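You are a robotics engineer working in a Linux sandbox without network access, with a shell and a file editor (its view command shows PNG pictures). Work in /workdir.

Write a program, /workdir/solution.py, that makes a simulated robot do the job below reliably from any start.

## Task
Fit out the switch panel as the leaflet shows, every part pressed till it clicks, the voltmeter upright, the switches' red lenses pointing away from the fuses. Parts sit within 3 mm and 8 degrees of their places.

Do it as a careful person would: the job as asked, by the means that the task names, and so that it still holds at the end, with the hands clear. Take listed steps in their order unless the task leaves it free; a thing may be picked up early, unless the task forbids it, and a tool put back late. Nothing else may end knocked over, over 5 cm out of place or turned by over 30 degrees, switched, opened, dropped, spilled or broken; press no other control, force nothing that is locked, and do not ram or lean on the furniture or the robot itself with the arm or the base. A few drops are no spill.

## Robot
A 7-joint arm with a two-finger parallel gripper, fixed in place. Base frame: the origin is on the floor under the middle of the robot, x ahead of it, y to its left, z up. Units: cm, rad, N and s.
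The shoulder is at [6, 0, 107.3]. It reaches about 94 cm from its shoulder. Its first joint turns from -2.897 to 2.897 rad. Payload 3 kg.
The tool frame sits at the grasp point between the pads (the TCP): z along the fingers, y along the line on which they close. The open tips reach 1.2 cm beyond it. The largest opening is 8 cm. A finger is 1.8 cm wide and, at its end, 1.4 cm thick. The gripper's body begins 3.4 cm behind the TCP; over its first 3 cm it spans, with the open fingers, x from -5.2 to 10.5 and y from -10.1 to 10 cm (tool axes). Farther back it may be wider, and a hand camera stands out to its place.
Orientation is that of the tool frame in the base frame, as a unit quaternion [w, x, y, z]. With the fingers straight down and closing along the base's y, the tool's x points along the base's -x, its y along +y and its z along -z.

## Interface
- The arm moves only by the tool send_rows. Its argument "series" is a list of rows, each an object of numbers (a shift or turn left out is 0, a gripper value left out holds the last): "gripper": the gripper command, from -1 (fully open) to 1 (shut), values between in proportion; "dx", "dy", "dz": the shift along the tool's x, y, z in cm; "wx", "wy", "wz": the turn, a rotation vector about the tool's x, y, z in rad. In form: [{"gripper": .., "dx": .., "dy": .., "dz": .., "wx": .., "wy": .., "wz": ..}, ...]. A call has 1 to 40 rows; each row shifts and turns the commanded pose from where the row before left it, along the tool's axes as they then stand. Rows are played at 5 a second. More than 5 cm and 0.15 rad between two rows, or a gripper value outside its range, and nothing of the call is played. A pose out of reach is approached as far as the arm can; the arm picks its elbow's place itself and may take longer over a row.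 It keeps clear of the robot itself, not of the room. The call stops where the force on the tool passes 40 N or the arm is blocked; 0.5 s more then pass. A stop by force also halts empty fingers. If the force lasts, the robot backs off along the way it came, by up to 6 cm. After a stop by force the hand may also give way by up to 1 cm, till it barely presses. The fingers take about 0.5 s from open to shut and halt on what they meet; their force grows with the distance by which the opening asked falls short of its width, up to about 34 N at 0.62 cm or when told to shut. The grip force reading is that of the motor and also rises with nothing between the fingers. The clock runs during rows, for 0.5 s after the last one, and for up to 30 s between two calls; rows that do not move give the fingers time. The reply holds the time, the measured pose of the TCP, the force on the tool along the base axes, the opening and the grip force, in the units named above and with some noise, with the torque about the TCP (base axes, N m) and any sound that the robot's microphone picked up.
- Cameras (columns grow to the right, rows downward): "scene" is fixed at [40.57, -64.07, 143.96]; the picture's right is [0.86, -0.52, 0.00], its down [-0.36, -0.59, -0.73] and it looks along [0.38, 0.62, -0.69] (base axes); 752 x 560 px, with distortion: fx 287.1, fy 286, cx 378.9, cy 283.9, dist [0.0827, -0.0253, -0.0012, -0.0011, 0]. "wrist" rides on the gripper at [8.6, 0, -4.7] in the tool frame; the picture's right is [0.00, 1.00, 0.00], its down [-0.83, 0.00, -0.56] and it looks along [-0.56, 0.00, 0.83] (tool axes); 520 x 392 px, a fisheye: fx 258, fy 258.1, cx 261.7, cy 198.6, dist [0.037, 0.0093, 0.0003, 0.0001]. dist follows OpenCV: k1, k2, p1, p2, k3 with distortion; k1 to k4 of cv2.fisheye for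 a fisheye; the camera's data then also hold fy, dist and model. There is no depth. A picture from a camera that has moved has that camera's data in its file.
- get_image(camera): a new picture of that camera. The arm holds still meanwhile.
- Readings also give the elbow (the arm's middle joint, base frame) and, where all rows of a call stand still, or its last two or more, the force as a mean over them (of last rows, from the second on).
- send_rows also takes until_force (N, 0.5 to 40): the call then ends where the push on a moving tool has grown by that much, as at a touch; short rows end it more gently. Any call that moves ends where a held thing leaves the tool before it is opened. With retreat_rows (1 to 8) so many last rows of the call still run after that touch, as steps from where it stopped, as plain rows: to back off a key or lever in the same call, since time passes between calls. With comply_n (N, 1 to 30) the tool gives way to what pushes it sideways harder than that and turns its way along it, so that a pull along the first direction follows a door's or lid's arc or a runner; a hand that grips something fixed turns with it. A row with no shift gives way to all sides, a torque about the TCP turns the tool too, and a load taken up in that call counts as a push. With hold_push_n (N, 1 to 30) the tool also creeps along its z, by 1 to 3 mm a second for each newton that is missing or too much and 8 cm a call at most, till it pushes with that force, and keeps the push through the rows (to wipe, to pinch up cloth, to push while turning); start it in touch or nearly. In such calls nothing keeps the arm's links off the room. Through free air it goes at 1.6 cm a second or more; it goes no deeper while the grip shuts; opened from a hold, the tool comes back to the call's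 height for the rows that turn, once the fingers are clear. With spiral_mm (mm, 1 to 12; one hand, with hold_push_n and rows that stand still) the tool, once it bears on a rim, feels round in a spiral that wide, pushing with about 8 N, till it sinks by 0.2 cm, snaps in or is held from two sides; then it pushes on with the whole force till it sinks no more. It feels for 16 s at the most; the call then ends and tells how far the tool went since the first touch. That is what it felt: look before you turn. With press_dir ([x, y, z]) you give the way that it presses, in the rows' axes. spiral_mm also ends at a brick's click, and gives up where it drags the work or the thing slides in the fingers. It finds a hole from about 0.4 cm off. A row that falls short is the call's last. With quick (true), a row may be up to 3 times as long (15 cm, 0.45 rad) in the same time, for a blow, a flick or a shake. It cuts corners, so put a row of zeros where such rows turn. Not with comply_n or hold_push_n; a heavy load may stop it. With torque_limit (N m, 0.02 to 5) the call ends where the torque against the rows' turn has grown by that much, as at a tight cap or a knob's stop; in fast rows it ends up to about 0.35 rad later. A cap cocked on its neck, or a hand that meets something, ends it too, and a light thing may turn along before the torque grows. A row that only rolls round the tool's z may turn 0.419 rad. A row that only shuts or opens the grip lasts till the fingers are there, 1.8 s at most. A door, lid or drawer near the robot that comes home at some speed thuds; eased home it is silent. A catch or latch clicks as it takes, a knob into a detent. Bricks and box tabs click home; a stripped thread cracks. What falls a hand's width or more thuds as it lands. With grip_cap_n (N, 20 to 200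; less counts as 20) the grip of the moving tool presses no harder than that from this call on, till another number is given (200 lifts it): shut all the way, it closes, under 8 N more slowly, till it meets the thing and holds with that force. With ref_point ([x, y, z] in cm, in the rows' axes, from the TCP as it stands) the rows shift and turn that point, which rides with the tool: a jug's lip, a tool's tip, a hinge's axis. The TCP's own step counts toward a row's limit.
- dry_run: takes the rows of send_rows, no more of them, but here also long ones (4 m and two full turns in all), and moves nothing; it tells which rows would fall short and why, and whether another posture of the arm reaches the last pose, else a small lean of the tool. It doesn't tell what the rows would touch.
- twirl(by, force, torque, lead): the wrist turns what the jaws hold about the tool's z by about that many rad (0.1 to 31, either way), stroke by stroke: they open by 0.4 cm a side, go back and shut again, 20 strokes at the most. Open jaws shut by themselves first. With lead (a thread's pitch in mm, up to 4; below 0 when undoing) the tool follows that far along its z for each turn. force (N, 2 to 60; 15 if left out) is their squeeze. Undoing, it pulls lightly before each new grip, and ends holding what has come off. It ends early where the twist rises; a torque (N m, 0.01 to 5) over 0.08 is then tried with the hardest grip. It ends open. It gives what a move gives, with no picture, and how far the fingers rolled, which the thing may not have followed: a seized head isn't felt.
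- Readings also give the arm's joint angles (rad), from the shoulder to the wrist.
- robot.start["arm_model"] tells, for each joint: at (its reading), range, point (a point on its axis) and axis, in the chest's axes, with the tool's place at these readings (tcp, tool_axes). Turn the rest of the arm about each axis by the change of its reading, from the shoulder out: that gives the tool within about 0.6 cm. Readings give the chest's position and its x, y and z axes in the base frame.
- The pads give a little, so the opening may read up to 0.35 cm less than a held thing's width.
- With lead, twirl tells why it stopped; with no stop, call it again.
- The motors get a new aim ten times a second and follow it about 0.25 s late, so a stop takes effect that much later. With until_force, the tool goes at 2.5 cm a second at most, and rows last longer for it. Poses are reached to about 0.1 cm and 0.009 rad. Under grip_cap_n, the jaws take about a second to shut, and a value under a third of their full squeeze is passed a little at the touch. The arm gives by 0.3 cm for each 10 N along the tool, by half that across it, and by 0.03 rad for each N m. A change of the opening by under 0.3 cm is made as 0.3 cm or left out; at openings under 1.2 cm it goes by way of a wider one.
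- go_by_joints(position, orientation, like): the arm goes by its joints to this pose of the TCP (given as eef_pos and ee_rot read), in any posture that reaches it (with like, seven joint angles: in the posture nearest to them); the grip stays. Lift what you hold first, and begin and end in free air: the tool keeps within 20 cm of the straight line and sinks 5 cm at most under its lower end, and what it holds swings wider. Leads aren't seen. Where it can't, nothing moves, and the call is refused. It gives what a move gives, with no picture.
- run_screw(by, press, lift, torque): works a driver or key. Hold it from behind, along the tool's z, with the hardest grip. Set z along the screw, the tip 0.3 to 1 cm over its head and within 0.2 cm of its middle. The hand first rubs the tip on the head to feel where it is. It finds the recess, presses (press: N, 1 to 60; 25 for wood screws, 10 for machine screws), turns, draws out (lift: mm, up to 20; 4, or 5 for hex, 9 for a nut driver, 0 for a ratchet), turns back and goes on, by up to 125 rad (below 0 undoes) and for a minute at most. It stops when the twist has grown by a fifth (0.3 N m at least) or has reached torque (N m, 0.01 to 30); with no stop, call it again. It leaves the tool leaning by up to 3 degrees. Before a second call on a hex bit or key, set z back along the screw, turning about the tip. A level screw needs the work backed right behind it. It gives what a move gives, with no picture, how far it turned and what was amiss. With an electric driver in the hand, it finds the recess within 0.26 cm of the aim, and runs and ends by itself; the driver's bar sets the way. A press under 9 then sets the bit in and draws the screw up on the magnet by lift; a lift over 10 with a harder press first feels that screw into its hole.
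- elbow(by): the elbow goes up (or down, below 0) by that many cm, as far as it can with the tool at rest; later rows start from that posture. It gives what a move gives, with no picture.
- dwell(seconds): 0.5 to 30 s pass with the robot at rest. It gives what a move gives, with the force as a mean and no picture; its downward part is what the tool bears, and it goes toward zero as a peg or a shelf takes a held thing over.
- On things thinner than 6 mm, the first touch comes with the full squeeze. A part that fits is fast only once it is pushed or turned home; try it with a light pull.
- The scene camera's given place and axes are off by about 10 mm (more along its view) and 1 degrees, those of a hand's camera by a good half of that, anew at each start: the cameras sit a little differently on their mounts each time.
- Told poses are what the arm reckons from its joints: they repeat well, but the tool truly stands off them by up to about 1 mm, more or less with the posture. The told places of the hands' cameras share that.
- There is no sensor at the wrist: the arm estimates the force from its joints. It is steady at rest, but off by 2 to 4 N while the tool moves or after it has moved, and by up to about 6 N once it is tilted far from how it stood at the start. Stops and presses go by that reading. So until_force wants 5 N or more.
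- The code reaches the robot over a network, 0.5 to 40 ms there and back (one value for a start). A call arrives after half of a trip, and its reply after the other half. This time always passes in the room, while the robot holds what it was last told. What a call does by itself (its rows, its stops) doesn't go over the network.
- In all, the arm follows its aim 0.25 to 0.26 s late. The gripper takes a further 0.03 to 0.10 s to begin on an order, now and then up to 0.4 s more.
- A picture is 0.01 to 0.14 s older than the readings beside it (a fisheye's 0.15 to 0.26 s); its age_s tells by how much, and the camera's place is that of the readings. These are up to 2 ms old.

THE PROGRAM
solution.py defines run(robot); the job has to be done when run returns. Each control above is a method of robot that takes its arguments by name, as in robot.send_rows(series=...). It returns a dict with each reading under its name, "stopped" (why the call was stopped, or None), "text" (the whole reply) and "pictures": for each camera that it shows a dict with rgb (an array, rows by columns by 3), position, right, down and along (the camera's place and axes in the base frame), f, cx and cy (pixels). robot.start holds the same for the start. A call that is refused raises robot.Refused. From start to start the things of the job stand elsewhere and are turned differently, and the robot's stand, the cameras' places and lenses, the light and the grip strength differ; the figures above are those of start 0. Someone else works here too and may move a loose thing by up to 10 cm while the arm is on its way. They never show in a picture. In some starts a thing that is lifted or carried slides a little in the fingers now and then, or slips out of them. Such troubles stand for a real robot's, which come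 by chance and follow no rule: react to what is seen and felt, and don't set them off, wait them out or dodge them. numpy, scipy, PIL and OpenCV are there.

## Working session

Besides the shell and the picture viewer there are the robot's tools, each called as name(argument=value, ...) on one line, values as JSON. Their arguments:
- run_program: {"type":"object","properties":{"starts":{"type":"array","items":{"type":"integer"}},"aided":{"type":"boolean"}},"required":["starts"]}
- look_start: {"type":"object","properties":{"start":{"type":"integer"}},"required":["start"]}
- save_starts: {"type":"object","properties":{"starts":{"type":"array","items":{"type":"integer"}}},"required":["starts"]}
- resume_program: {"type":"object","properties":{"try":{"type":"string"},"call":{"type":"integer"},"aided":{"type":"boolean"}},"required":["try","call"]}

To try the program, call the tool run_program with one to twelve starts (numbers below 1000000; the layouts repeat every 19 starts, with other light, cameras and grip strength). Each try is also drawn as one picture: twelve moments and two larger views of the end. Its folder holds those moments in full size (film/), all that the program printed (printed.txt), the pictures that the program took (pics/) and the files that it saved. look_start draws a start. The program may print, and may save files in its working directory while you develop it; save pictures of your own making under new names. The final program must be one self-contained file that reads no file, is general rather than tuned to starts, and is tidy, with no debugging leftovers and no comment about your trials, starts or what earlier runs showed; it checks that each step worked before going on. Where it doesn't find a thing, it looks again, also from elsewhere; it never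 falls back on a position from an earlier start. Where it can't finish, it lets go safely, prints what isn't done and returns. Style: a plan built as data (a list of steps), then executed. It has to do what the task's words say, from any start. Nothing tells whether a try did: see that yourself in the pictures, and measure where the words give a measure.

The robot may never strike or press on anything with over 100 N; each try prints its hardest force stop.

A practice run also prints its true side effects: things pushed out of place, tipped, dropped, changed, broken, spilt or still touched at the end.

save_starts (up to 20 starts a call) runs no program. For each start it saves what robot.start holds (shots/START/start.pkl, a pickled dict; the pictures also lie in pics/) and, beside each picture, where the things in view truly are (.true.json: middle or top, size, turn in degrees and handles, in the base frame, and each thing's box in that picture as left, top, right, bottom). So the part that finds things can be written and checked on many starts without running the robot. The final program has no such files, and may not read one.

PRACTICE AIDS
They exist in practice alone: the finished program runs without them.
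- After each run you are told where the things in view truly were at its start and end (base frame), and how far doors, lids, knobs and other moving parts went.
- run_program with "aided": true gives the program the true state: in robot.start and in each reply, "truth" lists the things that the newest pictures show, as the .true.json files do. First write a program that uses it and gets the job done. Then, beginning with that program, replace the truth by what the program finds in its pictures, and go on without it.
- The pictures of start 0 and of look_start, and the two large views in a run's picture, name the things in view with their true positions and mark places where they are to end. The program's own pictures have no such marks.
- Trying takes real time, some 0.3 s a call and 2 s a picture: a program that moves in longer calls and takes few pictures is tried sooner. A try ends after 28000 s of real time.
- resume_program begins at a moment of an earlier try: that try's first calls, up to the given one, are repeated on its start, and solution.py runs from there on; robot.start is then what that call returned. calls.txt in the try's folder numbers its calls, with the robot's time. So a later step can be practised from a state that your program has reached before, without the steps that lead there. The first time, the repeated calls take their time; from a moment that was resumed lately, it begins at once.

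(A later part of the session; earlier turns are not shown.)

```bash
cd /workdir; cat src/e_arm.py src/f_plan.py
```

```text
# ---------------------------------------------------------------- the arm

SHOULDER = np.array([6.0, 0.0, 107.3])
UPPER_ARM, FOREARM, WRIST = np.array([(8.25, 0, 31.6), (-8.25, 0, 38.4), (-8.8, 0, 20.7)])
JOINT_LOW = np.array([-2.86, -1.72, -2.86, 0.55, -2.86, -0.57, -3.64])
JOINT_HIGH = np.array([2.86, 1.72, 2.86, 3.03, 2.86, 3.12, 2.07])
LINK_RADIUS = 7.0


class Setback(Exception):
    """Something didn't go as planned; a fresh look and another try may mend it."""


@dataclass
class Posture:
    joints: np.ndarray
    spare: float
    links: np.ndarray


def posture_for(tool):
    """The elbow-up posture that reaches a tool pose of the base frame with most to spare, or None."""
    roll = np.linspace(JOINT_LOW[6], JOINT_HIGH[6], 160)
    last = tool[:3, :3] @ spin(2, -roll)
    wrist = tool[:3, 3] - SHOULDER - last @ WRIST
    upper, fore = norm(UPPER_ARM), norm(FOREARM)
    with np.errstate(invalid="ignore"):
        bend = np.arccos((norm(wrist) ** 2 - upper ** 2 - fore ** 2) / (2 * upper * fore))
        bend += math.asin(UPPER_ARM[0] / upper) - math.asin(FOREARM[0] / fore)
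        from_elbow = UPPER_ARM @ spin(1, bend) + FOREARM
        from_hand = np.einsum("nji,nj->ni", last, wrist)
        pitch = np.arccos(from_elbow[:, 2] / norm(from_hand[:, ::2])) * [[1], [-1]]
        pitch = wrap(pitch - np.arctan2(from_hand[:, 0], from_hand[:, 2]) - 1.3) + 1.3
        from_wrist = np.einsum("snij,nj->sni", spin(1, pitch), from_hand)
        twist = wrap(np.arctan2(from_elbow[:, 1], from_elbow[:, 0]) - np.arctan2(from_wrist[..., 1], from_wrist[..., 0]))
        first = last @ spin(1, -pitch) @ spin(2, -twist) @ spin(1, -bend)
        way = np.where(first[..., 2, 0] < 0, 1, -1)
        joints = np.stack(np.broadcast_arrays(
            np.arctan2(way * first[..., 1, 2], way * first[..., 0, 2]), way * np.arccos(first[..., 2, 2]),
            np.arctan2(way * first[..., 2, 1], -way * first[..., 2, 0]), bend, twist, pitch, roll), -1)
        elbow = first @ UPPER_ARM
        out_of_line = unit(elbow - (elbow * unit(wrist)).sum(-1, keepdims=True) * unit(wrist))
        sway = np.arccos((out_of_line * unit(Z - unit(wrist)[:, 2:] * unit(wrist))).sum(-1).clip(-1, 1))
        spare = np.minimum(joints - JOINT_LOW, JOINT_HIGH - joints).min(-1)
        merit = np.where((spare > 0) & (sway < 0.7), np.minimum(spare, 0.5) - 0.4 * sway - 0.03 * abs(twist), -9)
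    best = np.unravel_index(merit.argmax(), merit.shape)
    if merit[best] == -9:
        return None
    links = SHOULDER + np.linspace(elbow[best], wrist[best[1]], 5)
    return Posture(joints[best], spare[best] - 0.4 * sway[best], links)


class Room:
    """What the hand has to keep clear of."""

    def __init__(self, solids):
        self.shape = Shape(*solids, spacing=0.7)
        self.points = np.r_[self.shape.points, self.shape.corners]

    def gap_to(self, shape, at):
        near = self.points[norm(self.points - carry(at, shape.middle)) < shape.radius + 2]
        gap = self.shape.gap(carry(at, np.r_[shape.points, shape.corners])).min()
        return min(gap, shape.gap(carry(inverse(at), near)).min()) if len(near) else gap

    def clearance(self, tool, opening):
        """The hand's distance from everything; its body counts as nearer than it is."""
        return min(self.gap_to(finger_shape(round(opening, 1)), tool), self.gap_to(HAND_BODY, tool) - 0.3)


def headroom(tool, floor=0.0):
    """How far the hand can sink till its fingers meet a floor or its body nears the bench."""
    return min(carry(tool, finger_shape(0).corners)[:, 2].min() - floor, carry(tool, HAND_BODY.corners)[:, 2].min() - 0.25)


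class Arm:
    """The robot, moved and read in the bench frame."""

    def __init__(self, robot):
        self.robot = robot
        self.frame, self.clicks = np.eye(4), 0
        self.read(robot.start)

    def read(self, reply):
        w, x, y, z = reply["ee_rot"]
        self.measured = pose(reply["eef_pos"], Rotation.from_quat((x, y, z, w)).as_matrix())
        self.opening, self.joints = reply["width"], reply["joint angles"]
        self.force = np.array(reply["contact_force"]) @ self.frame[:3, :3]
        self.stopped = reply["stopped"]
        self.clicks += any(sound in str(reply.get("heard")) for sound in ("snap", "click"))

    @property
    def tool(self):
        return inverse(self.frame) @ self.measured

    def spare(self, tool, room):
        """How far the joints stay from their limits at a pose; negative where the arm can't take it."""
        posture = posture_for(self.frame @ tool)
        if posture is None:
            return -1.0
        links = carry(inverse(self.frame), posture.links)
        return posture.spare if min(links[:, 2].min(), room.shape.gap(links).min()) > LINK_RADIUS else -1.0

    def follow(self, poses, pace=4.0, rest=0, **limits):
        """Go through the poses in straight lines; False where the robot stopped on the way."""
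        rows, here = [], self.tool
        for there in poses:
            shift, turn = there[:3, 3] - here[:3, 3], turn_between(here, there)
            count = max(1, math.ceil(max(norm(shift) / pace, norm(turn) / 0.13)))
            for done in range(count):
                axes = here[:3, :3] @ Rotation.from_rotvec(turn * done / count).as_matrix()
                rows.append(dict(zip(("dx", "dy", "dz", "wx", "wy", "wz"), (np.r_[shift @ axes, turn] / count).tolist())))
            here = there
        rows += [{"dz": 0.0}] * rest
        for first in range(0, len(rows), 40):
            self.read(self.robot.send_rows(series=rows[first:first + 40], **limits))
            if self.stopped:
                return False
        return True

    def shift(self, by, **how):
        return self.follow([shifted(self.tool, by)], **how)

    def error(self, goal):
        """The distance to a pose, a turn counting as at 6 cm from the tool's centre."""
        return max(norm(goal[:3, 3] - self.tool[:3, 3]), 6 * norm(turn_between(self.tool, goal)))

    def settle(self, goal, within):
        for _ in range(4):
            if self.error(goal) < within or not self.follow([goal]):
                break
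        if self.error(goal) > within + 0.3:
            raise Setback("the arm fell short of its goal")

    def crossing(self, goal, height):
        """Poses at one height from over the tool to over the goal, turning the way that the wrist allows."""
        here, posture = self.tool, posture_for(self.frame @ goal)
        (yaw, lean), (goal_yaw, goal_lean) = yaw_and_lean(here), yaw_and_lean(goal)
        bearings = [heading((self.frame @ end)[:3, 3] - SHOULDER) for end in (here, goal)]
        likely = wrap(bearings[1] - bearings[0]) - (posture.joints[6] - self.joints[6] if posture else 0)
        turn = likely + wrap(goal_yaw - yaw - likely)
        start, change = np.r_[here[:2, 3], yaw, lean], np.r_[goal[:2, 3] - here[:2, 3], turn, goal_lean - lean]
        count = max(1, math.ceil(max(norm(change[:2]) / 3.9, norm(change[2:]) / 0.125)))
        return [pose((x, y, height), tool_axes(*angles)) for x, y, *angles in np.linspace(start, start + change, count + 1)]

    def travel(self, goal, room, load=None, within=0.3):
        """Up, across and down to a pose, no higher than the hand and its load (shape, pose in the hand) need."""
        lowest = max(self.tool[2, 3], goal[2, 3])
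        for height in lowest + np.array([0, 1.5, 3, 4.5, 6, 8, 10, 13, 17]):
            path = self.crossing(goal, height)
            if all(min(room.clearance(tool, self.opening), headroom(tool)) > 1.0
                   and (load is None or room.gap_to(load[0], tool @ load[1]) > 0.7
                        and carry(tool @ load[1], load[0].corners)[:, 2].min() > 0.7) for tool in path):
                break
        else:
            raise Setback("no free way for the hand")
        if not self.follow(path):
            raise Setback(f"the arm was stopped on its way: {self.stopped}")
        if self.error(path[-1]) > 1.5:
            self.change_posture(shifted(path[-1], 6 * Z))
        if height > goal[2, 3] and not self.follow([path[-1], goal]):
            raise Setback(f"the arm was stopped on its way down: {self.stopped}")
        self.settle(goal, within)

    def lower(self, height, pace=0.3):
        """Sink to a height or till the hand bears on something; True where it does."""
        unloaded = self.force[2]
        for _ in range(5):
            if self.shift((height - self.tool[2, 3]) * Z, pace=pace, until_force=6):
                return False
            self.follow([], rest=2)
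            if self.force[2] > max(unloaded, 0) + 4.5:
                break
        return True

    def push(self, force):
        """Press down step by step, till something clicks or with this force."""
        clicks = self.clicks
        for _ in range(14):
            if self.clicks > clicks or self.force[2] > force:
                break
            self.shift(-np.clip((force + 1 - self.force[2]) / 25, 0.1, 0.3) * Z, pace=0.3, rest=2)

    def ease_off(self):
        """Take the push off without pulling at what is held."""
        for _ in range(3):
            if self.force[2] > 5:
                self.shift((self.force[2] - 2) / 30 * Z, pace=0.4, rest=2)

    def change_posture(self, goal):
        self.shift(6 * Z)
        target = self.frame @ goal
        posture = posture_for(target)
        x, y, z, w = Rotation.from_matrix(target[:3, :3]).as_quat().tolist()
        try:
            self.read(self.robot.go_by_joints(position=target[:3, 3].tolist(), orientation=[w, x, y, z],
                                              like=posture.joints.tolist() if posture else self.joints))
        except self.robot.Refused as refusal:
            raise Setback(f"the arm found no posture: {refusal}") from None

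    def set_fingers(self, opening):
        if abs(opening - self.opening) > 0.1:
            self.read(self.robot.send_rows(series=[{"gripper": float(np.clip(1 - opening / 4, -1, 1))}] * 3))

    def picture(self, camera):
        self.follow([], rest=2)
        return View(self.robot.get_image(camera=camera)["pictures"][camera])


# ---------------------------------------------------------------- planning how to move a part

LEANS = np.array([0, 10, -10, 20, -20, 30, -30, 35, 40, -40, -45, -50, -55]) * DEG
PAD = level_grid((-0.85, -0.55), (0.85, 1.15), 0, 0.1).reshape(-1, 3)[:, (0, 2, 1)]
PLAY = 0.9


@dataclass
class Move:
    """One pick and place."""
    grip: Grip
    hold: np.ndarray    # the tool's pose in the part's frame
    goal: np.ndarray    # the part's pose at the end
    final: bool         # whether the goal is the part's seat
    opening: float
    merit: float


class Planner:
    """Finds the next move of a part: into its seat, or else to a free place from which it gets there."""

    def __init__(self, arm, room, part):
        self.arm, self.room, self.part = arm, room, part
        self.own = Room(part.shape.solids)
        self.eases, self.seatings = {}, {}

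    def ease(self, tool, opening):
        """How much room and reach the hand has at a pose, from 0 to 2; far below where it has too little."""
        key = tool.round(2).tobytes(), opening
        if key not in self.eases:
            gap = self.room.clearance(tool, opening)
            spare = self.arm.spare(tool, self.room) if gap > 0.12 else -1
            self.eases[key] = min(gap, 1) + 2.5 * min(spare, 0.4) if spare > 0.1 else -math.inf
        return self.eases[key]

    def holds(self, grips, source, goal, final):
        """The ways to hold the part that keep the hand off the floor at both poses, with their merits."""
        part = self.part
        floors = part.lowest(source), FASCIA_TOP + 0.1 if final else part.lowest(goal)
        for grip in grips:
            across = source[:3, :3] @ grip.across
            if max(abs(across[2]), abs(goal[2, :3] @ grip.across)) > 0.2:
                continue
            faces = np.array([1, -1]) * (0 if grip.rough else grip.width / 2 - 0.15)
            for side, lean in itertools.product((-math.pi / 2, math.pi / 2), LEANS):
                hold = inverse(source) @ pose(carry(source, grip.centre), tool_axes(heading(across) + side, lean))
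                last_lean = yaw_and_lean(goal @ hold)[1]
                if not -58 * DEG < last_lean < 46 * DEG or final and abs(last_lean) > part.slant + DEG:
                    continue
                for at, floor in zip((source, goal), floors):
                    hold = inverse(at) @ shifted(at @ hold, max(0.13 - headroom(at @ hold, floor), 0) * Z)
                for rise in (0, 0.5, 0.9):
                    raised = shifted(hold, rise * source[2, :3])
                    bite = min((part.shape.gap(carry(raised, PAD + face * Y)) < 0).sum() for face in faces) / 100
                    if bite < (0.3 if rise else 0.08):
                        break
                    yield 2 * min(bite, 0.4) - grip.flaw - 1.5 * rise - lean ** 2 - last_lean ** 2, grip, raised

    def transfer(self, source, goals, final=False, grips=None):
        """The best move from one pose to any of the goals, or None."""
        best = None
        options = [(*hold, goal) for goal in goals for hold in self.holds(grips or self.part.grips, source, goal, final)]
        for merit, grip, hold, goal in sorted(options, key=lambda option: -option[0]):
            if best and merit + 4 < best.merit + 0.1:
                break
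            ease, opening = max((self.ease(source @ hold, grip.width + play) - flaw, grip.width + play)
                                for play, flaw in ((1.4, 0), (PLAY, 0.3), (0.5, 1.0)))
            if ease > -math.inf and self.own.clearance(hold, grip.width + PLAY) > 0.03:
                merit += ease + self.ease(goal @ hold, grip.width + PLAY)
                if merit > (best.merit if best else -math.inf):
                    best = Move(grip, hold, goal, final, opening, merit)
        return best

    def seating(self, source):
        part, key = self.part, source.tobytes()
        if key not in self.seatings:
            turns = np.arange(0, part.symmetry, max(1, part.symmetry // 4)) * 2 * math.pi / part.symmetry
            self.seatings[key] = self.transfer(source, [part.seat @ flat_pose(0, 0, part.short, turn) for turn in turns], True)
        return self.seatings[key]

    def free_places(self):
        """A few roomy places on the bench within easy reach, the best first."""
        grid = level_grid((-28, -16), (28, 16), 0.2, 1.0).reshape(-1, 3)
        free = self.room.shape.gap(grid) - self.part.shape.radius
        far = norm(grid - carry(inverse(self.arm.frame), SHOULDER))
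        merit = free.clip(None, 6) - 0.08 * norm(grid - self.part.middle) - 0.2 * (abs(far - 64) - 6).clip(0)
        places = []
        for index in np.argsort(-merit):
            if len(places) < 6 and free[index] > 1 and all(norm(grid[index] - place) > 7 for place in places):
                places.append(grid[index])
        return places

    def staging(self, source, more):
        """The best move to a free place from which the part reaches its seat with so many more stops."""
        for place, rest in itertools.product(self.free_places[:2 if more else None], self.part.rests):
            moves = []
            for yaw in np.arange(8) * math.pi / 4:
                goal = self.part.resting(rest, *place[:2], yaw)
                if more or self.seating(goal):
                    moves.append(self.transfer(source, [goal]))
            moves = [move for move in moves if move]
            if moves and not more:
                return max(moves, key=lambda move: move.merit + self.seating(move.goal).merit)
            for move in sorted(moves, key=lambda move: -move.merit)[:3]:
                if self.staging(move.goal, more - 1):
                    return move
        return None

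    def freeing(self, source):
        """A move out of a tight place, with the fingers at any angle to the part and off its middle."""
        part, grips = self.part, []
        middle = carry(source, part.shape.middle)
        for angle, offset in itertools.product(np.arange(12) * math.pi / 12, np.array([0, 0.35, -0.35]) * part.shape.radius):
            axes = spin(2, angle)
            x, y, _ = ((carry(source, part.shape.points) - middle) @ axes).T
            lane = x[abs(y - offset) < 1.0]
            if len(lane) and np.ptp(lane) < 6.5:
                centre = carry(inverse(source), middle + axes @ ((lane.min() + lane.max()) / 2, offset, 0))
                flaw = np.ptp(lane) / 2 + 3 * abs(offset) / part.shape.radius
                grips.append(Grip(axes[:, 0] @ source[:3, :3], np.ptp(lane), centre, flaw, rough=True))
        if not self.transfer(source, [source], grips=grips):
            return None
        for place in self.free_places:
            goals = [shifted(turned_about(source, middle, spin(2, turn)), (*(place - middle)[:2], -part.lowest(source)))
                     for turn in (0, math.pi / 2, -math.pi / 2)]
            if move := self.transfer(source, goals, grips=grips):
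                return move
        return None

    def next_move(self):
        source = self.part.pose
        if move := self.seating(source):
            return move
        reachable = self.transfer(source, [source])
        return reachable and (self.staging(source, 0) or self.staging(source, 1)) or self.freeing(source)
```

```bash
cd /workdir; cat src/g_job.py; cat dev/build.sh dev/exp.sh dev/trace.py; cat dev/lib.py
```

```text
# ---------------------------------------------------------------- the job

WIDE_OPEN = 8.0
CAMERA_TILT = 55.8 * DEG
CALIBRATION_VIEWS = ((90, 45, 19), (0, 62, 20), (90, 90, 19), (180, 62, 20))
SURVEY_PLACES = ((-21, 10), (-21, -11), (0, -11), (21, -11), (21, 10), (0, 11))
ANY_LEAFLET = prism([(8.5, 0), (23.5, 26.5), (40, 0)], -40, 32, "white", axis=0)
PECKS = [(0, 0)] + [radius * spin(2, angle)[:2, 0] for radius, count in ((0.15, 6), (0.3, 10))
                    for angle in np.arange(count) * 2 * math.pi / count]


class Job:
    """What the robot knows of the bench, and the steps of the work."""

    def __init__(self, robot, parts):
        self.arm, self.parts = Arm(robot), parts
        self.mount = inverse(self.arm.measured) @ View(robot.start["pictures"]["wrist"]).told
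        self.offset, self.leaflet = np.eye(4), None
        self.held = None

    # what is known

    def things(self, without=None):
        known = [(part.shape, part.pose) for part in self.parts if part.pose is not None and part is not without]
        return PANEL + known + ([] if self.leaflet is None else [(LEAFLET, self.leaflet)])

    def room(self, without=None):
        solids = [moved(solid, at) for shape, at in self.things(without) if shape is not FACE for solid in shape.solids]
        return Room([*solids, FACE.solids[-1], *KEEP_OUT] + [ANY_LEAFLET] * (self.leaflet is None))

    # looking

    def picture(self):
        view = self.arm.picture("wrist")
        view.pose = inverse(self.arm.frame) @ view.told @ self.offset
        view.hand = [(finger_shape(round(self.arm.opening, 1)), self.arm.tool)]
        return view

    def look_at(self, target, distance, yaw, elevation, part=None):
        """A picture of a place from about this heading and elevation, with a free line of sight to the part."""
        room, others = self.room(), self.things(part)
        marks = carry(part.pose, part.shape.corners * 0.8 + part.shape.middle * 0.2) if part else np.array([target]) + 5 * Z
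        options = []
        for turn, slope, back in itertools.product(np.arange(-180, 180, 20) * DEG, np.arange(45, 96, 10) * DEG, (0, 5, 10)):
            axes = tool_axes(yaw + turn, CAMERA_TILT - slope)
            tool = pose(target - axes @ (self.mount[:3, 3] + (distance + back) * self.mount[:3, 2]), axes)
            eye = carry(tool, self.mount[:3, 3])
            hidden = (first_hit(others, eye, unit(marks - eye))[0] < norm(marks - eye) - 0.2).mean()
            options.append((abs(turn) + 1.5 * abs(slope - elevation) + back / 6 + 8 * hidden, tool))
        for _, tool in sorted(options, key=lambda option: option[0]):
            if headroom(tool) > 4.5 and room.clearance(tool, WIDE_OPEN) > 1.2 and self.arm.spare(tool, room) > 0.15:
                self.arm.travel(tool, room)
                self.arm.set_fingers(WIDE_OPEN)
                return self.picture()
        raise Setback("no free place to look from")

    def look_over(self, x, y, yaw=90 * DEG):
        return self.look_at(np.array([x, y, 0.0]), 28, yaw, 75 * DEG)

    def search_in(self, views, part, rests, floors=(0.0,)):
        """Set the part's pose from the best sighting in these pictures; False where they don't show it."""
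        room, found = self.room(part), []

        def allowed(place):
            return abs(place[0]) < 44 and -22 < place[1] < 38 and room.shape.gap(place[None])[0] > -0.1

        for floor in floors:
            found += search(views, part, self.things(part), lambda place: allowed(place) and (floor == 0 or over_panel(place)),
                            rests, floor)
        if found:
            part.pose = max(found, key=lambda seen: seen.merit).pose
        return bool(found)

    def spot(self, view, part, margin=1.5):
        """The part as the picture shows it near its known place."""
        floor = max(part.lowest(part.pose), 0)
        usual = part.rests[:part.usual]
        upward = [part.resting(rest)[2, :3] @ part.pose[2, :3] for rest in usual]
        return match(view, part, part.middle, margin, usual if max(upward) > 0.98 else part.rests, self.things(part), floor)

    def find(self, part, near=None):
        """Look for a part that isn't where it was thought to be: first near a place, then all over the bench."""
        part.pose = None
        places = [] if near is None else [(*near[:2], yaw) for yaw in (90 * DEG, 30 * DEG)]
        places += [(x, y, yaw * DEG) for yaw in (90, 140, 40) for x, y in SURVEY_PLACES]
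        for x, y, yaw in places:
            if self.search_in([self.look_over(x, y, yaw)], part, part.rests, (0.0, FASCIA_TOP)):
                view = self.look_at(part.middle, 16, yaw, 70 * DEG, part)
                seen = match(view, part, part.middle, 2.0, part.rests, self.things(part), max(part.lowest(part.pose), 0))
                part.pose = seen.pose if seen.credible else None
                if seen.credible:
                    return
        raise Setback(f"the {part.name} is nowhere to be seen")

    # the steps

    def locate_panel(self):
        arm = self.arm
        arm.frame = np.eye(4)
        for swing in (0, 0.4, -0.8):
            arm.follow([pose(rotation=spin(2, swing)) @ arm.tool])
            score, frame = find_panel(arm.picture("scene"), (-30, -95), (100, 95), BENCH_HEIGHT, 0.7, np.arange(0, 360, 6) * DEG)
            if score > 0.38:
                break
        else:
            raise Setback("the panel is nowhere to be seen")
        arm.frame = frame
        score, frame = find_panel(self.look_at(FASCIA_TOP * Z, 28, 90 * DEG, 75 * DEG), (-22, -20), (22, 20), 0, 0.25,
                                  np.arange(-12, 13, 2) * DEG)
        if score < 0.45:
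            raise Setback("the hand's camera doesn't show the panel")
        arm.frame = arm.frame @ frame

    def survey(self):
        views = [self.look_at(FASCIA_TOP * Z, distance, yaw * DEG, slope * DEG) for yaw, slope, distance in CALIBRATION_VIEWS]
        overviews = [self.look_over(x, y) for x, y in SURVEY_PLACES]
        self.arm.frame, self.offset, share = calibrate(views + overviews, self.arm.frame)
        if share < 0.6:
            raise Setback("the pictures of the panel don't agree")
        self.leaflet = find_leaflet(overviews)
        for part in sorted(self.parts, key=lambda part: part.paint == "clear"):
            self.search_in(overviews, part, part.rests[:part.usual])
        for part in self.parts:
            if part.pose is None:
                self.find(part)

    def fit(self, part):
        for _ in range(6):
            if part.pose is None:
                self.find(part)
            move = self.approach(part)
            self.pick(part, move)
            self.bring(part, move)
            if move.final:
                return self.insert(part, move)
            self.put_down(part, move)
        raise Setback(f"the {part.name} doesn't get any nearer to its seat")

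    def withdraw(self):
        self.look_at(FASCIA_TOP * Z, 30, 90 * DEG, 75 * DEG)

    # moving a part

    def approach(self, part):
        """Plan the next move and hover over the part, till a last look finds it where the plan has it."""
        arm = self.arm
        for _ in range(5):
            room = self.room(part)
            planner = Planner(arm, room, part)
            move = planner.next_move()
            if move is None:
                before = part.pose
                self.find(part, part.middle)
                if norm(part.pose[:3, 3] - before[:3, 3]) < 0.05:
                    break
                continue
            grasp, everything = part.pose @ move.hold, self.room()
            hovers = [shifted(grasp, rise * Z) for rise in (4.5, 6, 8, 10)]
            hover = next((tool for tool in hovers if headroom(tool) > 4.4 and everything.clearance(tool, WIDE_OPEN) > 0.8), hovers[-1])
            arm.travel(hover, everything)
            arm.set_fingers(WIDE_OPEN)
            view = self.picture()
            seen = self.spot(view, part)
            if seen.exposed < 0.75:
                view = self.look_at(part.middle, 16, yaw_and_lean(hover)[0], 75 * DEG, part)
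                seen = self.spot(view, part)
            if not seen.credible:
                self.find(part, part.middle)
                continue
            turns = [seen.pose @ flat_pose(0, 0, 0, turn) for turn in np.arange(part.symmetry) * 2 * math.pi / part.symmetry]
            part.pose = min(turns, key=lambda at: norm(turn_between(at, part.pose)))
            if (norm(turn_between(grasp, part.pose @ move.hold)) < 0.2 and norm((part.pose @ move.hold - grasp)[:3, 3]) < 1
                    and planner.ease(part.pose @ move.hold, move.opening) > 0):
                return move
        raise Setback(f"there is no way to take the {part.name}")

    def pick(self, part, move):
        arm, grasp = self.arm, part.pose @ move.hold
        arm.travel(shifted(grasp, max(arm.tool[2, 3] - grasp[2, 3], 4.5) * Z), self.room(), within=1.0)
        arm.set_fingers(move.opening)
        clear = carry(part.pose, part.shape.corners)[:, 2].max() + 0.4 - headroom(grasp)
        free = arm.follow([shifted(grasp, clear * Z)], until_force=10)
        if free:
            arm.settle(shifted(grasp, clear * Z), 0.1)
            free = not arm.lower(grasp[2, 3], pace=0.5)
        if not free and arm.tool[2, 3] > grasp[2, 3] + 0.2:
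            part.pose = None
            raise Setback(f"the fingers met something over the {part.name}")
        if free:
            arm.settle(grasp, 0.07)
        arm.set_fingers(0)
        move.hold = inverse(part.pose) @ arm.tool
        move.hold[:3, 3] -= move.grip.across * (move.grip.across @ (move.hold[:3, 3] - move.grip.centre))
        self.held = part, move
        if arm.opening < 0.25 or abs(arm.opening - move.grip.width) > (2 if move.grip.rough else 0.35):
            raise Setback(f"the fingers closed to {arm.opening:.1f} cm on the {part.name}")

    def bring(self, part, move):
        """Carry the part to over its goal, and see there how it sits in the fingers."""
        arm = self.arm
        hover = shifted(move.goal @ move.hold, (max(part.entry, 2.1) + 0.9 if move.final else 1.5) * Z)
        arm.travel(hover, self.room(part), (part.shape, inverse(move.hold)))
        if arm.opening < 0.25:
            raise Setback(f"the {part.name} slipped out")
        if move.final:
            self.see_hold(part, move)

    def see_hold(self, part, move):
        view, tool = self.picture(), self.arm.tool

        def arrange(numbers):
            return tool @ pose((numbers[0], 0, numbers[1]), spin(1, numbers[2])) @ inverse(move.hold)

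        numbers, share = fit_edges([view], part.shape, self.things(part), arrange, (0.3, 0.3, 0.1), (8, 5, 3, 2, 2))
        trace("hold", part, tool @ inverse(move.hold), arrange(numbers), numbers, share)

    def put_down(self, part, move):
        arm, place = self.arm, move.goal @ move.hold
        arm.lower(place[2, 3] - 0.1)
        self.release(move.grip.width + PLAY)
        part.pose = move.goal

    def release(self, opening):
        self.arm.ease_off()
        self.arm.set_fingers(opening)
        self.held = None
        self.arm.shift(4.5 * Z, pace=1.5)

    def insert(self, part, move):
        arm, seated = self.arm, move.goal @ flat_pose(0, 0, -part.short) @ move.hold
        clicks, rim = arm.clicks, seated[2, 3] + part.entry
        for x, y in PECKS:
            arm.settle(shifted(seated, (x, y, part.entry + 0.35)), 0.04)
            arm.lower(seated[2, 3] - 0.3, pace=0.2)
            trace("peck", x, y, arm.tool[2, 3] - seated[2, 3])
            if arm.tool[2, 3] < rim - 0.3 or part.short:
                break
            arm.shift(0.7 * Z)
        else:
            raise Setback(f"the {part.name} doesn't enter its seat")
        arm.push(14 if part.short else 30)
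        trace("pushed", arm.tool[2, 3] - seated[2, 3], arm.clicks - clicks)
        self.release(move.grip.width + PLAY)
        part.pose = part.seat
        if arm.clicks == clicks:
            self.press(part)
        part.fitted = arm.clicks > clicks
        view = self.picture()
        trace("seated", part, judge(view, part, part.seat, self.things(part), 0), refine(view, part, part.seat, self.things(part)))

    def press(self, part):
        """Press a part that stands in its seat home with the fingertips."""
        arm, room = self.arm, self.room(part)
        opening, yaw, face = part.press
        tools = [part.seat @ pose((face + FINGERTIP) * Z, tool_axes(yaw + turn)) for turn in (0, math.pi)]
        tool = max(tools, key=lambda tool: arm.spare(tool, room))
        arm.set_fingers(opening)
        arm.travel(shifted(tool, (part.entry + 0.8) * Z), self.room(), within=0.1)
        arm.lower(tool[2, 3] - 0.3, pace=0.2)
        trace("touch", arm.tool[2, 3] - tool[2, 3])
        arm.push(30)
        trace("pressed", arm.tool[2, 3] - tool[2, 3])
        arm.shift(6 * Z, pace=1.5)
        arm.set_fingers(WIDE_OPEN)

    def recover(self):
        """After a setback: set down what the hand holds and lift the hand clear."""
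        arm = self.arm
        if self.held:
            part, move = self.held
            if arm.opening > 0.25:
                move.goal, move.final = part.pose, False
                self.bring(part, move)
                self.put_down(part, move)
            else:
                self.release(move.opening)
                part.pose = None
        else:
            arm.shift(4 * Z)


def over_panel(place):
    return abs(place[0]) < FASCIA[0] / 2 + 1.5 and abs(place[1]) < FASCIA[1] / 2 + 1.5


def run(robot):
    parts = [charger(), voltmeter(), rocker("white", 2), rocker("green", 1), rocker("yellow", 0),
             fuse("blue", 2), fuse("red", 1), fuse("orange", 0), dust_cap(), cover()]
    plan = [("find the panel", Job.locate_panel), ("find the parts", Job.survey),
            *((f"fit the {part.name}", Job.fit, part) for part in parts), ("withdraw", Job.withdraw)]
    job = Job(robot, parts)
    for name, step, *arguments in plan:
        for _ in range(3):
            try:
                step(job, *arguments)
                break
            except Setback as setback:
                print(f"{name}: {setback}")
                job.recover()
cd /workdir; cat src/[a-z]_*.py dev/trace.py > solution.py; python -c "import solution"
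# usage: exp.sh RUN script.py  -> solution.py with FRAME/OFFSET of that run
cd /workdir
python - "$1" > /tmp/head.py <<'P'
import sys,glob,pickle
e=pickle.load(open(glob.glob('/workdir/runs/%s*'%sys.argv[1])[0]+'/log.pkl','rb'))[-1]
print('\n\nFRAME=np.array(%r)\nOFFSET=np.array(%r)\nLEAF=np.array(%r)\nnp.set_printoptions(precision=2,suppress=True,linewidth=200)'%(e['frame'].tolist(),e['offset'].tolist(),e['leaflet'].tolist()))
P
cat src/[a-z]_*.py /tmp/head.py $2 > solution.py; python -c "import solution"


# ---- dev tracing
import pickle, time as _time
TRUE_NAME={'voltmeter':'voltmeter','charger':'charger','yellow switch':'yellow rocker','green switch':'green rocker','white switch':'white rocker','orange fuse':'orange blade','red fuse':'red blade','blue fuse':'blue blade','dust cap':'dust cap','fuse cover':'fuse cover'}
np.set_printoptions(precision=2,suppress=True,linewidth=200)
_T={'truth':[],'n':0,'pics':[]}
def _w(*a):
    with open('trace.txt','a') as f: print(*a,file=f)
def _true(part):
    for t in _T['truth'] or []:
        if TRUE_NAME[part.name] in t['name']:
            F=_T['job'].arm.frame
            return carry(inverse(F),t['centre']),t['yaw']-heading(F[:2,0])/DEG,t['tilt']
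def _cmp(part,at):
    t=_true(part); m=carry(at,part.shape.middle)
    return f"{m} yaw {heading(at[:2,0])/DEG:.1f}"+(f" true-est {t[0]-m} tyaw {t[1]:.0f} tilt {t[2]}" if t else "")
def trace(tag,*a):
    out=[];part=None
    for x in a:
        if isinstance(x,Part): part=x; out.append(x.name)
        elif isinstance(x,np.ndarray) and x.shape==(4,4): out.append('\n      '+_cmp(part,x))
        elif isinstance(x,Sighting): out.append(f"\n      [sup {x.support:.1f} col {x.colour:.2f} edge {x.edges:.2f} exp {x.exposed:.2f}] "+_cmp(part,x.pose))
        elif isinstance(x,float): out.append(f"{x:.2f}")
        else: out.append(str(x))
    _w('#',tag,*out)
class _Robot:
    def __init__(s,r): s.r=r; s.start=r.start; s.Refused=r.Refused
    def __getattr__(s,name):
        def call(**k):
            o=getattr(s.r,name)(**k); _T['n']+=1; job=_T.get('job')
            if name=='get_image':
                _T['truth']=o.get('truth')
                _T['pics'].append(dict(call=_T['n'],camera=k['camera'],measured=job.arm.measured,opening=job.arm.opening,frame=job.arm.frame,offset=job.offset,leaflet=job.leaflet,truth=o.get('truth'),poses={p.name:p.pose for p in job.parts},held=job.held and (job.held[0].name,job.held[1].hold)))
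                pickle.dump(_T['pics'],open('log.pkl','wb')); _w(f"   {_T['n']} picture {len(_T['pics'])}")
            else:
                F=job.arm.frame
                _w(f"   {_T['n']} t{o['time']:.0f} r{len(k.get('series',[]))} {carry(inverse(F),o['eef_pos'])} F{(np.array(o['contact_force'])@F[:3,:3]).round(1)} w{o['width']:.2f}",o.get('heard') or '',(o['stopped'] or '')[:70])
            return o
        return call
def _wrap(cls,name,after=None):
    f=getattr(cls,name)
    def g(s,*a,**k):
        if not after: _w('>',name,*[x.name for x in a if isinstance(x,Part)])
        r=f(s,*a,**k)
        if after: after(s,r,*a)
        return r
    setattr(cls,name,g)
for _n in ('find','approach','pick','bring','put_down','insert','press','recover','survey','withdraw'):
    if hasattr(Job,_n): _wrap(Job,_n)
_wrap(Job,'__init__',lambda s,r,*a:_T.update(job=s))
_wrap(Job,'spot',lambda s,r,v,p,*a:trace('spot',p,r))
_wrap(Job,'search_in',lambda s,r,v,p,*a:trace('search',p,p.pose if r else None))
_wrap(Planner,'next_move',lambda s,m:trace('plan',s.part,m and f"{'final' if m.final else 'stage'} w{m.grip.width:.2f} o{m.opening:.2f} rough {m.grip.rough} merit {m.merit:.1f} pick {np.array(yaw_and_lean(s.part.pose@m.hold))/DEG} place {np.array(yaw_and_lean(m.goal@m.hold))/DEG} at {m.goal[:3,3]} hold {m.hold[:3,3]}"))
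_run=run
def run(robot):
    t=_time.process_time(); _run(_Robot(robot)); job=_T['job']
    print('unfitted',[p.name for p in job.parts if not p.fitted],'calls',_T['n'],'cpu %.0f'%(_time.process_time()-t))
import glob,json,pickle,time,os,sys
from PIL import Image
for _f in sorted(glob.glob('/workdir/src/[a-z]_*.py')): exec(compile(open(_f).read(),_f,'exec'))
np.set_printoptions(precision=3,suppress=True,linewidth=170)
def loadpic(f):
    d=json.load(open(f[:-4]+'.json')); d['rgb']=np.array(Image.open(f).convert('RGB')); return d
def show(ims,cols,out='/tmp/m.png'):
    h=max(i.shape[0] for i in ims);w=max(i.shape[1] for i in ims)
    W=np.zeros((h*((len(ims)+cols-1)//cols),w*min(cols,len(ims)),3),np.uint8)
    for k,i in enumerate(ims): W[h*(k//cols):h*(k//cols)+i.shape[0],w*(k%cols):w*(k%cols)+i.shape[1]]=i
    Image.fromarray(W).save(out)
def gam(im,g=0.7): return (255*(np.clip(im,0,255)/255.)**g).astype(np.uint8)
def label(im,t,y=12):
    im=np.ascontiguousarray(im); cv2.putText(im,t,(2,y),0,0.42,(255,255,0),1); return im
def overlay(v,pts,centre=None,half=60,scale=3,cols=None):
    q=v.pixels(pts)
    c=np.round(q.mean(0) if centre is None else centre).astype(int)
    M=np.array([[scale,0,(half-c[0])*scale],[0,scale,(half-c[1])*scale]],float)
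    im=gam(cv2.warpAffine(v.rgb,M,(int(2*half*scale),int(2*half*scale)),flags=cv2.INTER_CUBIC))
    for k,p in enumerate(q@M[:,:2].T+M[:,2]): cv2.circle(im,(int(round(p[0])),int(round(p[1]))),1,(255,0,255) if cols is None else cols[k],-1)
    return np.ascontiguousarray(im[::-1,::-1])
def dataset(s):
    d=glob.glob(f'/workdir/runs/01[456]_start{s}')[0]
    log=pickle.load(open(d+'/log.pkl','rb'))
    for e,f in zip(log,sorted(glob.glob(d+'/pics/*wrist.png'))[1:]): e['file']=f
    return log
def dview(e,F,M=np.eye(4)):
    v=View(loadpic(e['file'])); v.pose=inverse(F)@v.told@M
    v.hand=[(finger_shape(round(e['opening'],1)),inverse(F)@e['measured'])]; return v
TRUE_NAME={'voltmeter':'voltmeter','charger':'charger','yellow switch':'yellow rocker','green switch':'green rocker','white switch':'white rocker','orange fuse':'orange blade','red fuse':'red blade','blue fuse':'blue blade','dust cap':'dust cap','fuse cover':'fuse cover'}
def allparts(): return [voltmeter(),charger(),rocker('yellow',0),rocker('green',1),rocker('white',2),fuse('orange',0),fuse('red',1),fuse('blue',2),dust_cap(),cover()]
def truth_of(part,truth,F):
    for t in truth or []:
        if TRUE_NAME[part.name] in t['name']: return carry(inverse(F),t['centre']),t['yaw']*DEG-heading(F[:2,0]),t['tilt']
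def cal(): return pickle.load(open('/workdir/dev/cal.pkl','rb'))
def runlog(run):
    d=glob.glob(f'/workdir/runs/{run}*')[0]
    log=pickle.load(open(d+'/log.pkl','rb'))
    files=sorted(glob.glob(d+'/pics/*.png'),key=lambda f:int(os.path.basename(f).split('_')[0]))
    files=files[len(files)-len(log):]
    for e,f in zip(log,files): e['file']=f
    return [None]+log
def rview(e):
    v=View(loadpic(e['file'])); v.pose=inverse(e['frame'])@v.told@e['offset']
    v.tool=inverse(e['frame'])@e['measured']; v.hand=[(finger_shape(round(e['opening'],1)),v.tool)]; return v
def rparts(e):
    P={p.name:p for p in allparts()}
    for n,p in P.items(): p.pose=e['poses'][n]
    return P
def rthings(e,name=None): return PANEL+[(LEAFLET,e['leaflet'])]+[(p.shape,p.pose) for n,p in rparts(e).items() if n!=name and p.pose is not None]
def visible(v,shape,at,others=()):
    pts=carry(at,shape.points); d,_=first_hit([(shape,at),*others,*v.hand],v.eye,unit(pts-v.eye)); return pts[d>norm(pts-v.eye)-0.08]
```

```bash
cd /workdir; ls runs; grep -v '^   [0-9]' runs/017*/trace.txt | cut -c1-220 | head -170; cat runs/017*/printed.txt
```

```text
002_start1
003_start0
004_start0
005_start2
006_start2
007_start2
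008_start2
009_start2
010_start2
011_start2
012_start2
013_start2
014_start0
014_start4
015_start1
015_start10
015_start2
015_start3
015_start5
015_start6
015_start7
015_start8
015_start9
016_start11
016_start12
016_start13
016_start14
016_start15
016_start16
016_start17
016_start18
017_start1
018_start1
019_start1
020_start1
021_start1
> survey
# search charger 
      [-12.28  11.62   1.71] yaw 34.2 true-est [-0.06 -0.02  0.03] tyaw 31 tilt 0
# search voltmeter 
      [-21.68 -16.52   1.4 ] yaw 118.6 true-est [ 0.03 -0.03  0.05] tyaw 119 tilt 0
# search white switch 
      [ 26.86 -12.55   1.2 ] yaw -20.3 true-est [-0.01 -0.    0.04] tyaw -20 tilt 85
# search green switch 
      [24.79 11.03  1.2 ] yaw -98.2 true-est [-0.08  0.03  0.04] tyaw -99 tilt 85
# search yellow switch 
      [19.51  3.65  1.2 ] yaw -60.4 true-est [-0.02  0.05  0.04] tyaw -61 tilt 85
# search blue fuse 
      [ 3.84 13.08  0.24] yaw -171.8 true-est [-0.13  0.02  0.1 ] tyaw 189 tilt 87
# search red fuse 
      [-22.62   3.7    0.24] yaw -67.7 true-est [-0.04  0.11  0.1 ] tyaw -69 tilt 87
# search orange fuse 
      [-17.8    6.99   0.24] yaw -57.1 true-est [-0.05  0.08  0.1 ] tyaw -56 tilt 87
# search dust cap 
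      [-25.92  -4.7    1.05] yaw -1.4 true-est [-0.05 -0.05 -0.01] tyaw 70 tilt 0
# search fuse cover 
      [ 11.62 -12.35   1.24] yaw 4.8 true-est [0.1  0.07 0.  ] tyaw 4 tilt 0
> approach charger
# plan charger final w3.68 o5.08 rough False merit 4.0 pick [-235.76    0.  ] place [90.  0.] at [-6.4 -2.5  1.8] hold [0.   0.   3.93]
# spot charger 
      [sup 10.3 col 0.28 edge 0.86 exp 1.00] [-12.31  11.59   1.71] yaw 29.8 true-est [-0.03  0.01  0.03] tyaw 31 tilt 0
> pick charger
> bring charger
# hold charger 
      [-6.37 -2.5   6.93] yaw 0.1 true-est [-0.09  0.04  0.01] tyaw 2 tilt 0 
      [-6.37 -2.4   6.95] yaw 0.1 true-est [-0.09 -0.07 -0.  ] tyaw 2 tilt 0 [-0.11 -0.02  0.  ] 0.82
> insert charger
# peck 0 0 0.06
# pushed -0.05 1
# seated charger 
      [sup 9.9 col 0.28 edge 0.00 exp 1.00] [-6.4  -2.5   3.51] yaw 0.0 true-est [-0.06  0.03  0.03] tyaw 2 tilt 0 
      [sup 10.7 col 0.34 edge 0.67 exp 1.00] [-6.37 -2.44  3.51] yaw 1.5 true-est [-0.09 -0.03  0.03] tyaw 2 tilt 0
> approach voltmeter
# plan voltmeter final w4.88 o6.28 rough False merit 4.0 pick [28.58  0.  ] place [-90.   0.] at [-6.4  2.7  2.3] hold [0.   0.   3.43]
# spot voltmeter 
      [sup 21.4 col 0.96 edge 0.97 exp 1.00] [-21.57 -16.45   1.4 ] yaw 118.8 true-est [-0.08 -0.1   0.05] tyaw 119 tilt 0
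> pick voltmeter
> bring voltmeter
# hold voltmeter 
      [-6.39  2.71  6.68] yaw 0.3 true-est [-0.    0.13  0.16] tyaw 0 tilt 0 
      [-6.39  2.74  6.69] yaw 0.3 true-est [-0.    0.1   0.15] tyaw 0 tilt 0 [-0.01 -0.    0.02] 0.73
> insert voltmeter
# peck 0 0 1.75
# peck 0.15 0.00 1.76
# peck 0.08 0.13 1.91
# peck -0.07 0.13 1.84
# peck -0.15 0.00 1.80
# peck -0.08 -0.13 0.03
# pushed -0.08 1
# seated voltmeter 
      [sup 11.7 col 0.81 edge 0.00 exp 1.00] [-6.4   2.7   3.69] yaw 0.0 true-est [-0.14 -0.    0.05] tyaw 0 tilt 0 
      [sup 12.4 col 0.83 edge 0.77 exp 1.00] [-6.41  2.63  3.69] yaw -0.5 true-est [-0.12  0.07  0.05] tyaw 0 tilt 0
> approach white switch
# plan white switch stage w4.34 o5.74 rough False merit 4.8 pick [-20.28   0.  ] place [0. 0.] at [ 29.   -13.     1.03] hold [ 0.07 -0.    2.71]
# spot white switch 
      [sup 11.9 col 0.68 edge 0.86 exp 1.00] [ 26.96 -12.55   1.2 ] yaw -19.8 true-est [-0.11 -0.01  0.04] tyaw -20 tilt 85
> pick white switch
> bring white switch
> put_down white switch
> approach white switch
# plan white switch stage w4.34 o5.74 rough False merit 2.4 pick [-180.  -45.] place [-180.    40.1] at [ 27.   -13.    -0.04] hold [0.85 0.   2.77]
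# spot white switch 
      [sup 11.0 col 0.40 edge 0.94 exp 1.00] [ 27.03 -12.93   1.2 ] yaw -0.8 true-est [-0.04  0.1   0.04] tyaw -1 tilt 85
> pick white switch
> bring white switch
> put_down white switch
> approach white switch
# plan white switch final w4.34 o5.74 rough False merit 4.0 pick [0. 0.] place [0. 0.] at [7.2 2.4 1.9] hold [0.   0.   3.83]
# spot white switch 
      [sup 14.9 col 0.67 edge 0.86 exp 1.00] [ 27.2  -12.61   1.97] yaw 1.5 true-est [-0.13 -0.01  0.07] tyaw 2 tilt 0
> pick white switch
> bring white switch
# hold white switch 
      [7.24 2.45 7.35] yaw 0.2 true-est [-0.13  0.05  0.09] tyaw 0 tilt 1 
      [7.16 2.45 7.42] yaw 0.2 true-est [-0.04  0.05  0.02] tyaw 0 tilt 1 [ 0.05 -0.07  0.02] 0.55
> insert white switch
# peck 0 0 2.22
# peck 0.15 0.00 2.23
# peck 0.08 0.13 2.29
# peck -0.07 0.13 2.27
# peck -0.15 0.00 2.36
# peck -0.08 -0.13 2.11
# peck 0.08 -0.13 0.10
# pushed -0.03 1
# seated white switch 
      [sup 5.2 col 0.25 edge 0.00 exp 1.00] [7.2  2.4  3.91] yaw 0.0 true-est [-0.09 -0.05  0.03] tyaw 0 tilt 0 
      [sup 6.2 col 0.30 edge 0.90 exp 1.00] [7.28 2.4  3.91] yaw -0.2 true-est [-0.17 -0.04  0.03] tyaw 0 tilt 0
> approach green switch
# plan green switch stage w4.34 o5.74 rough False merit 4.7 pick [81.84 10.  ] place [-180.   10.] at [ 29.   -11.     1.03] hold [0.2  0.   2.72]
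# spot green switch 
      [sup 20.1 col 0.79 edge 0.91 exp 1.00] [24.74 11.    1.2 ] yaw -99.6 true-est [-0.03  0.07  0.04] tyaw -99 tilt 85
> pick green switch
> bring green switch
> put_down green switch
> approach green switch
# plan green switch stage w4.34 o5.74 rough False merit 2.4 pick [-180.  -45.] place [-180.    40.1] at [ 27.   -12.    -0.04] hold [0.85 0.   2.77]
# spot green switch 
      [sup 11.6 col 0.63 edge 0.98 exp 1.00] [ 27.07 -10.9    1.2 ] yaw 0.7 true-est [-0.08  0.04  0.04] tyaw 0 tilt 85
> pick green switch
> bring green switch
> put_down green switch
> approach green switch
# plan green switch final w4.34 o5.74 rough False merit 4.0 pick [0. 0.] place [0. 0.] at [3.2 2.4 1.9] hold [0.   0.   3.83]
# spot green switch 
      [sup 16.0 col 0.81 edge 0.90 exp 1.00] [ 27.21 -11.91   1.97] yaw -0.3 true-est [-0.15 -0.01  0.07] tyaw 0 tilt 0
> pick green switch
> bring green switch
# hold green switch 
      [3.25 2.41 7.29] yaw 0.1 true-est [-0.17  0.01  0.05] tyaw 0 tilt 0 
      [3.27 2.41 7.39] yaw 0.1 true-est [-0.19  0.01 -0.05] tyaw 0 tilt 0 [-0.04 -0.1   0.01] 0.38
> insert green switch
# peck 0 0 2.17
# peck 0.15 0.00 2.13
# peck 0.08 0.13 2.27
# peck -0.07 0.13 2.30
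# peck -0.15 0.00 2.31
# peck -0.08 -0.13 2.31
# peck 0.08 -0.13 0.03
# pushed -0.07 1
# seated green switch 
      [sup 7.6 col 0.38 edge 0.00 exp 1.00] [3.2  2.4  3.91] yaw 0.0 true-est [-0.05 -0.05  0.03] tyaw 0 tilt 0 
      [sup 8.0 col 0.42 edge 0.90 exp 1.00] [3.33 2.41 3.91] yaw 0.1 true-est [-0.17 -0.06  0.03] tyaw 0 tilt 0
> approach yellow switch
# plan yellow switch stage w4.34 o5.74 rough False merit 3.9 pick [-240.42    0.  ] place [-180.    0.] at [ 29.   -11.     1.03] hold [ 0.07 -0.    2.71]
# spot yellow switch 
      [sup 19.4 col 0.93 edge 0.87 exp 1.00] [19.53  3.65  1.2 ] yaw -60.7 true-est [-0.04  0.05  0.04] tyaw -61 tilt 85
> pick yellow switch
> recover
> find yellow switch
# search yellow switch None
# search yellow switch 
      [18.43 -3.59  1.2 ] yaw -63.7 true-est [-0.21 -0.06  0.04] tyaw -64 tilt 85
> approach yellow switch
# plan yellow switch stage w4.34 o5.74 rough False merit 4.0 pick [-63.35 -10.  ] place [  0. -10.] at [ 29.   -12.     1.03] hold [ 0.2  -0.    2.72]
# spot yellow switch 
      [sup 17.5 col 0.87 edge 0.96 exp 1.00] [18.35 -3.64  1.2 ] yaw -63.7 true-est [-0.13 -0.01  0.04] tyaw -64 tilt 85
> pick yellow switch
> bring yellow switch
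> put_down yellow switch
> approach yellow switch
# plan yellow switch stage w4.34 o5.74 rough False merit 2.4 pick [-180.  -45.] place [-180.    40.1] at [ 27.   -12.    -0.04] hold [0.85 0.   2.77]
# spot yellow switch 
      [sup 12.8 col 0.83 edge 0.86 exp 1.00] [ 27.1  -11.97   1.2 ] yaw 0.1 true-est [-0.03  0.05  0.04] tyaw 0 tilt 85
> pick yellow switch
> bring yellow switch
> put_down yellow switch
> approach yellow switch
# plan yellow switch final w4.34 o5.74 rough False merit 4.0 pick [0. 0.] place [0. 0.] at [-0.8  2.4  1.9] hold [0.   0.   3.83]
# spot yellow switch 
      [sup 16.7 col 0.86 edge 0.90 exp 1.00] [ 27.31 -11.88   1.97] yaw 0.2 true-est [-0.18  0.04  0.07] tyaw 0 tilt 0
> pick yellow switch
> bring yellow switch
# hold yellow switch 
      [-0.76  2.39  7.28] yaw 0.2 true-est [-0.12  0.03  0.16] tyaw 0 tilt 1 
      [-0.73  2.39  7.41] yaw 0.2 true-est [-0.15  0.03  0.03] tyaw 0 tilt 1 [-0.03 -0.13  0.  ] 0.35
> insert yellow switch
# peck 0 0 2.22
# peck 0.15 0.00 2.15
# peck 0.08 0.13 2.20
# peck -0.07 0.13 2.30
# peck -0.15 0.00 2.32
# peck -0.08 -0.13 1.41
# pushed -0.09 1
# seated yellow switch 
      [sup 12.6 col 0.60 edge 0.00 exp 1.00] [-0.8   2.4   3.91] yaw 0.0 true-est [-0.08  0.02  0.03] tyaw 0 tilt 0 
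      [sup 12.4 col 0.62 edge 0.90 exp 1.00] [-0.73  2.44  3.91] yaw 0.2 true-est [-0.15 -0.03  0.03] tyaw 0 tilt 0
fit the yellow switch: the fingers closed to 0.0 cm on the yellow switch
fit the red fuse: the arm found no posture: it found no way there; nothing moved
fit the red fuse: the arm found no posture: it found no way there; nothing moved
fit the dust cap: the dust cap doesn't enter its seat
fit the dust cap: the dust cap doesn't enter its seat
fit the dust cap: the dust cap doesn't enter its seat
unfitted ['red fuse', 'dust cap'] calls 1805 cpu 70
```

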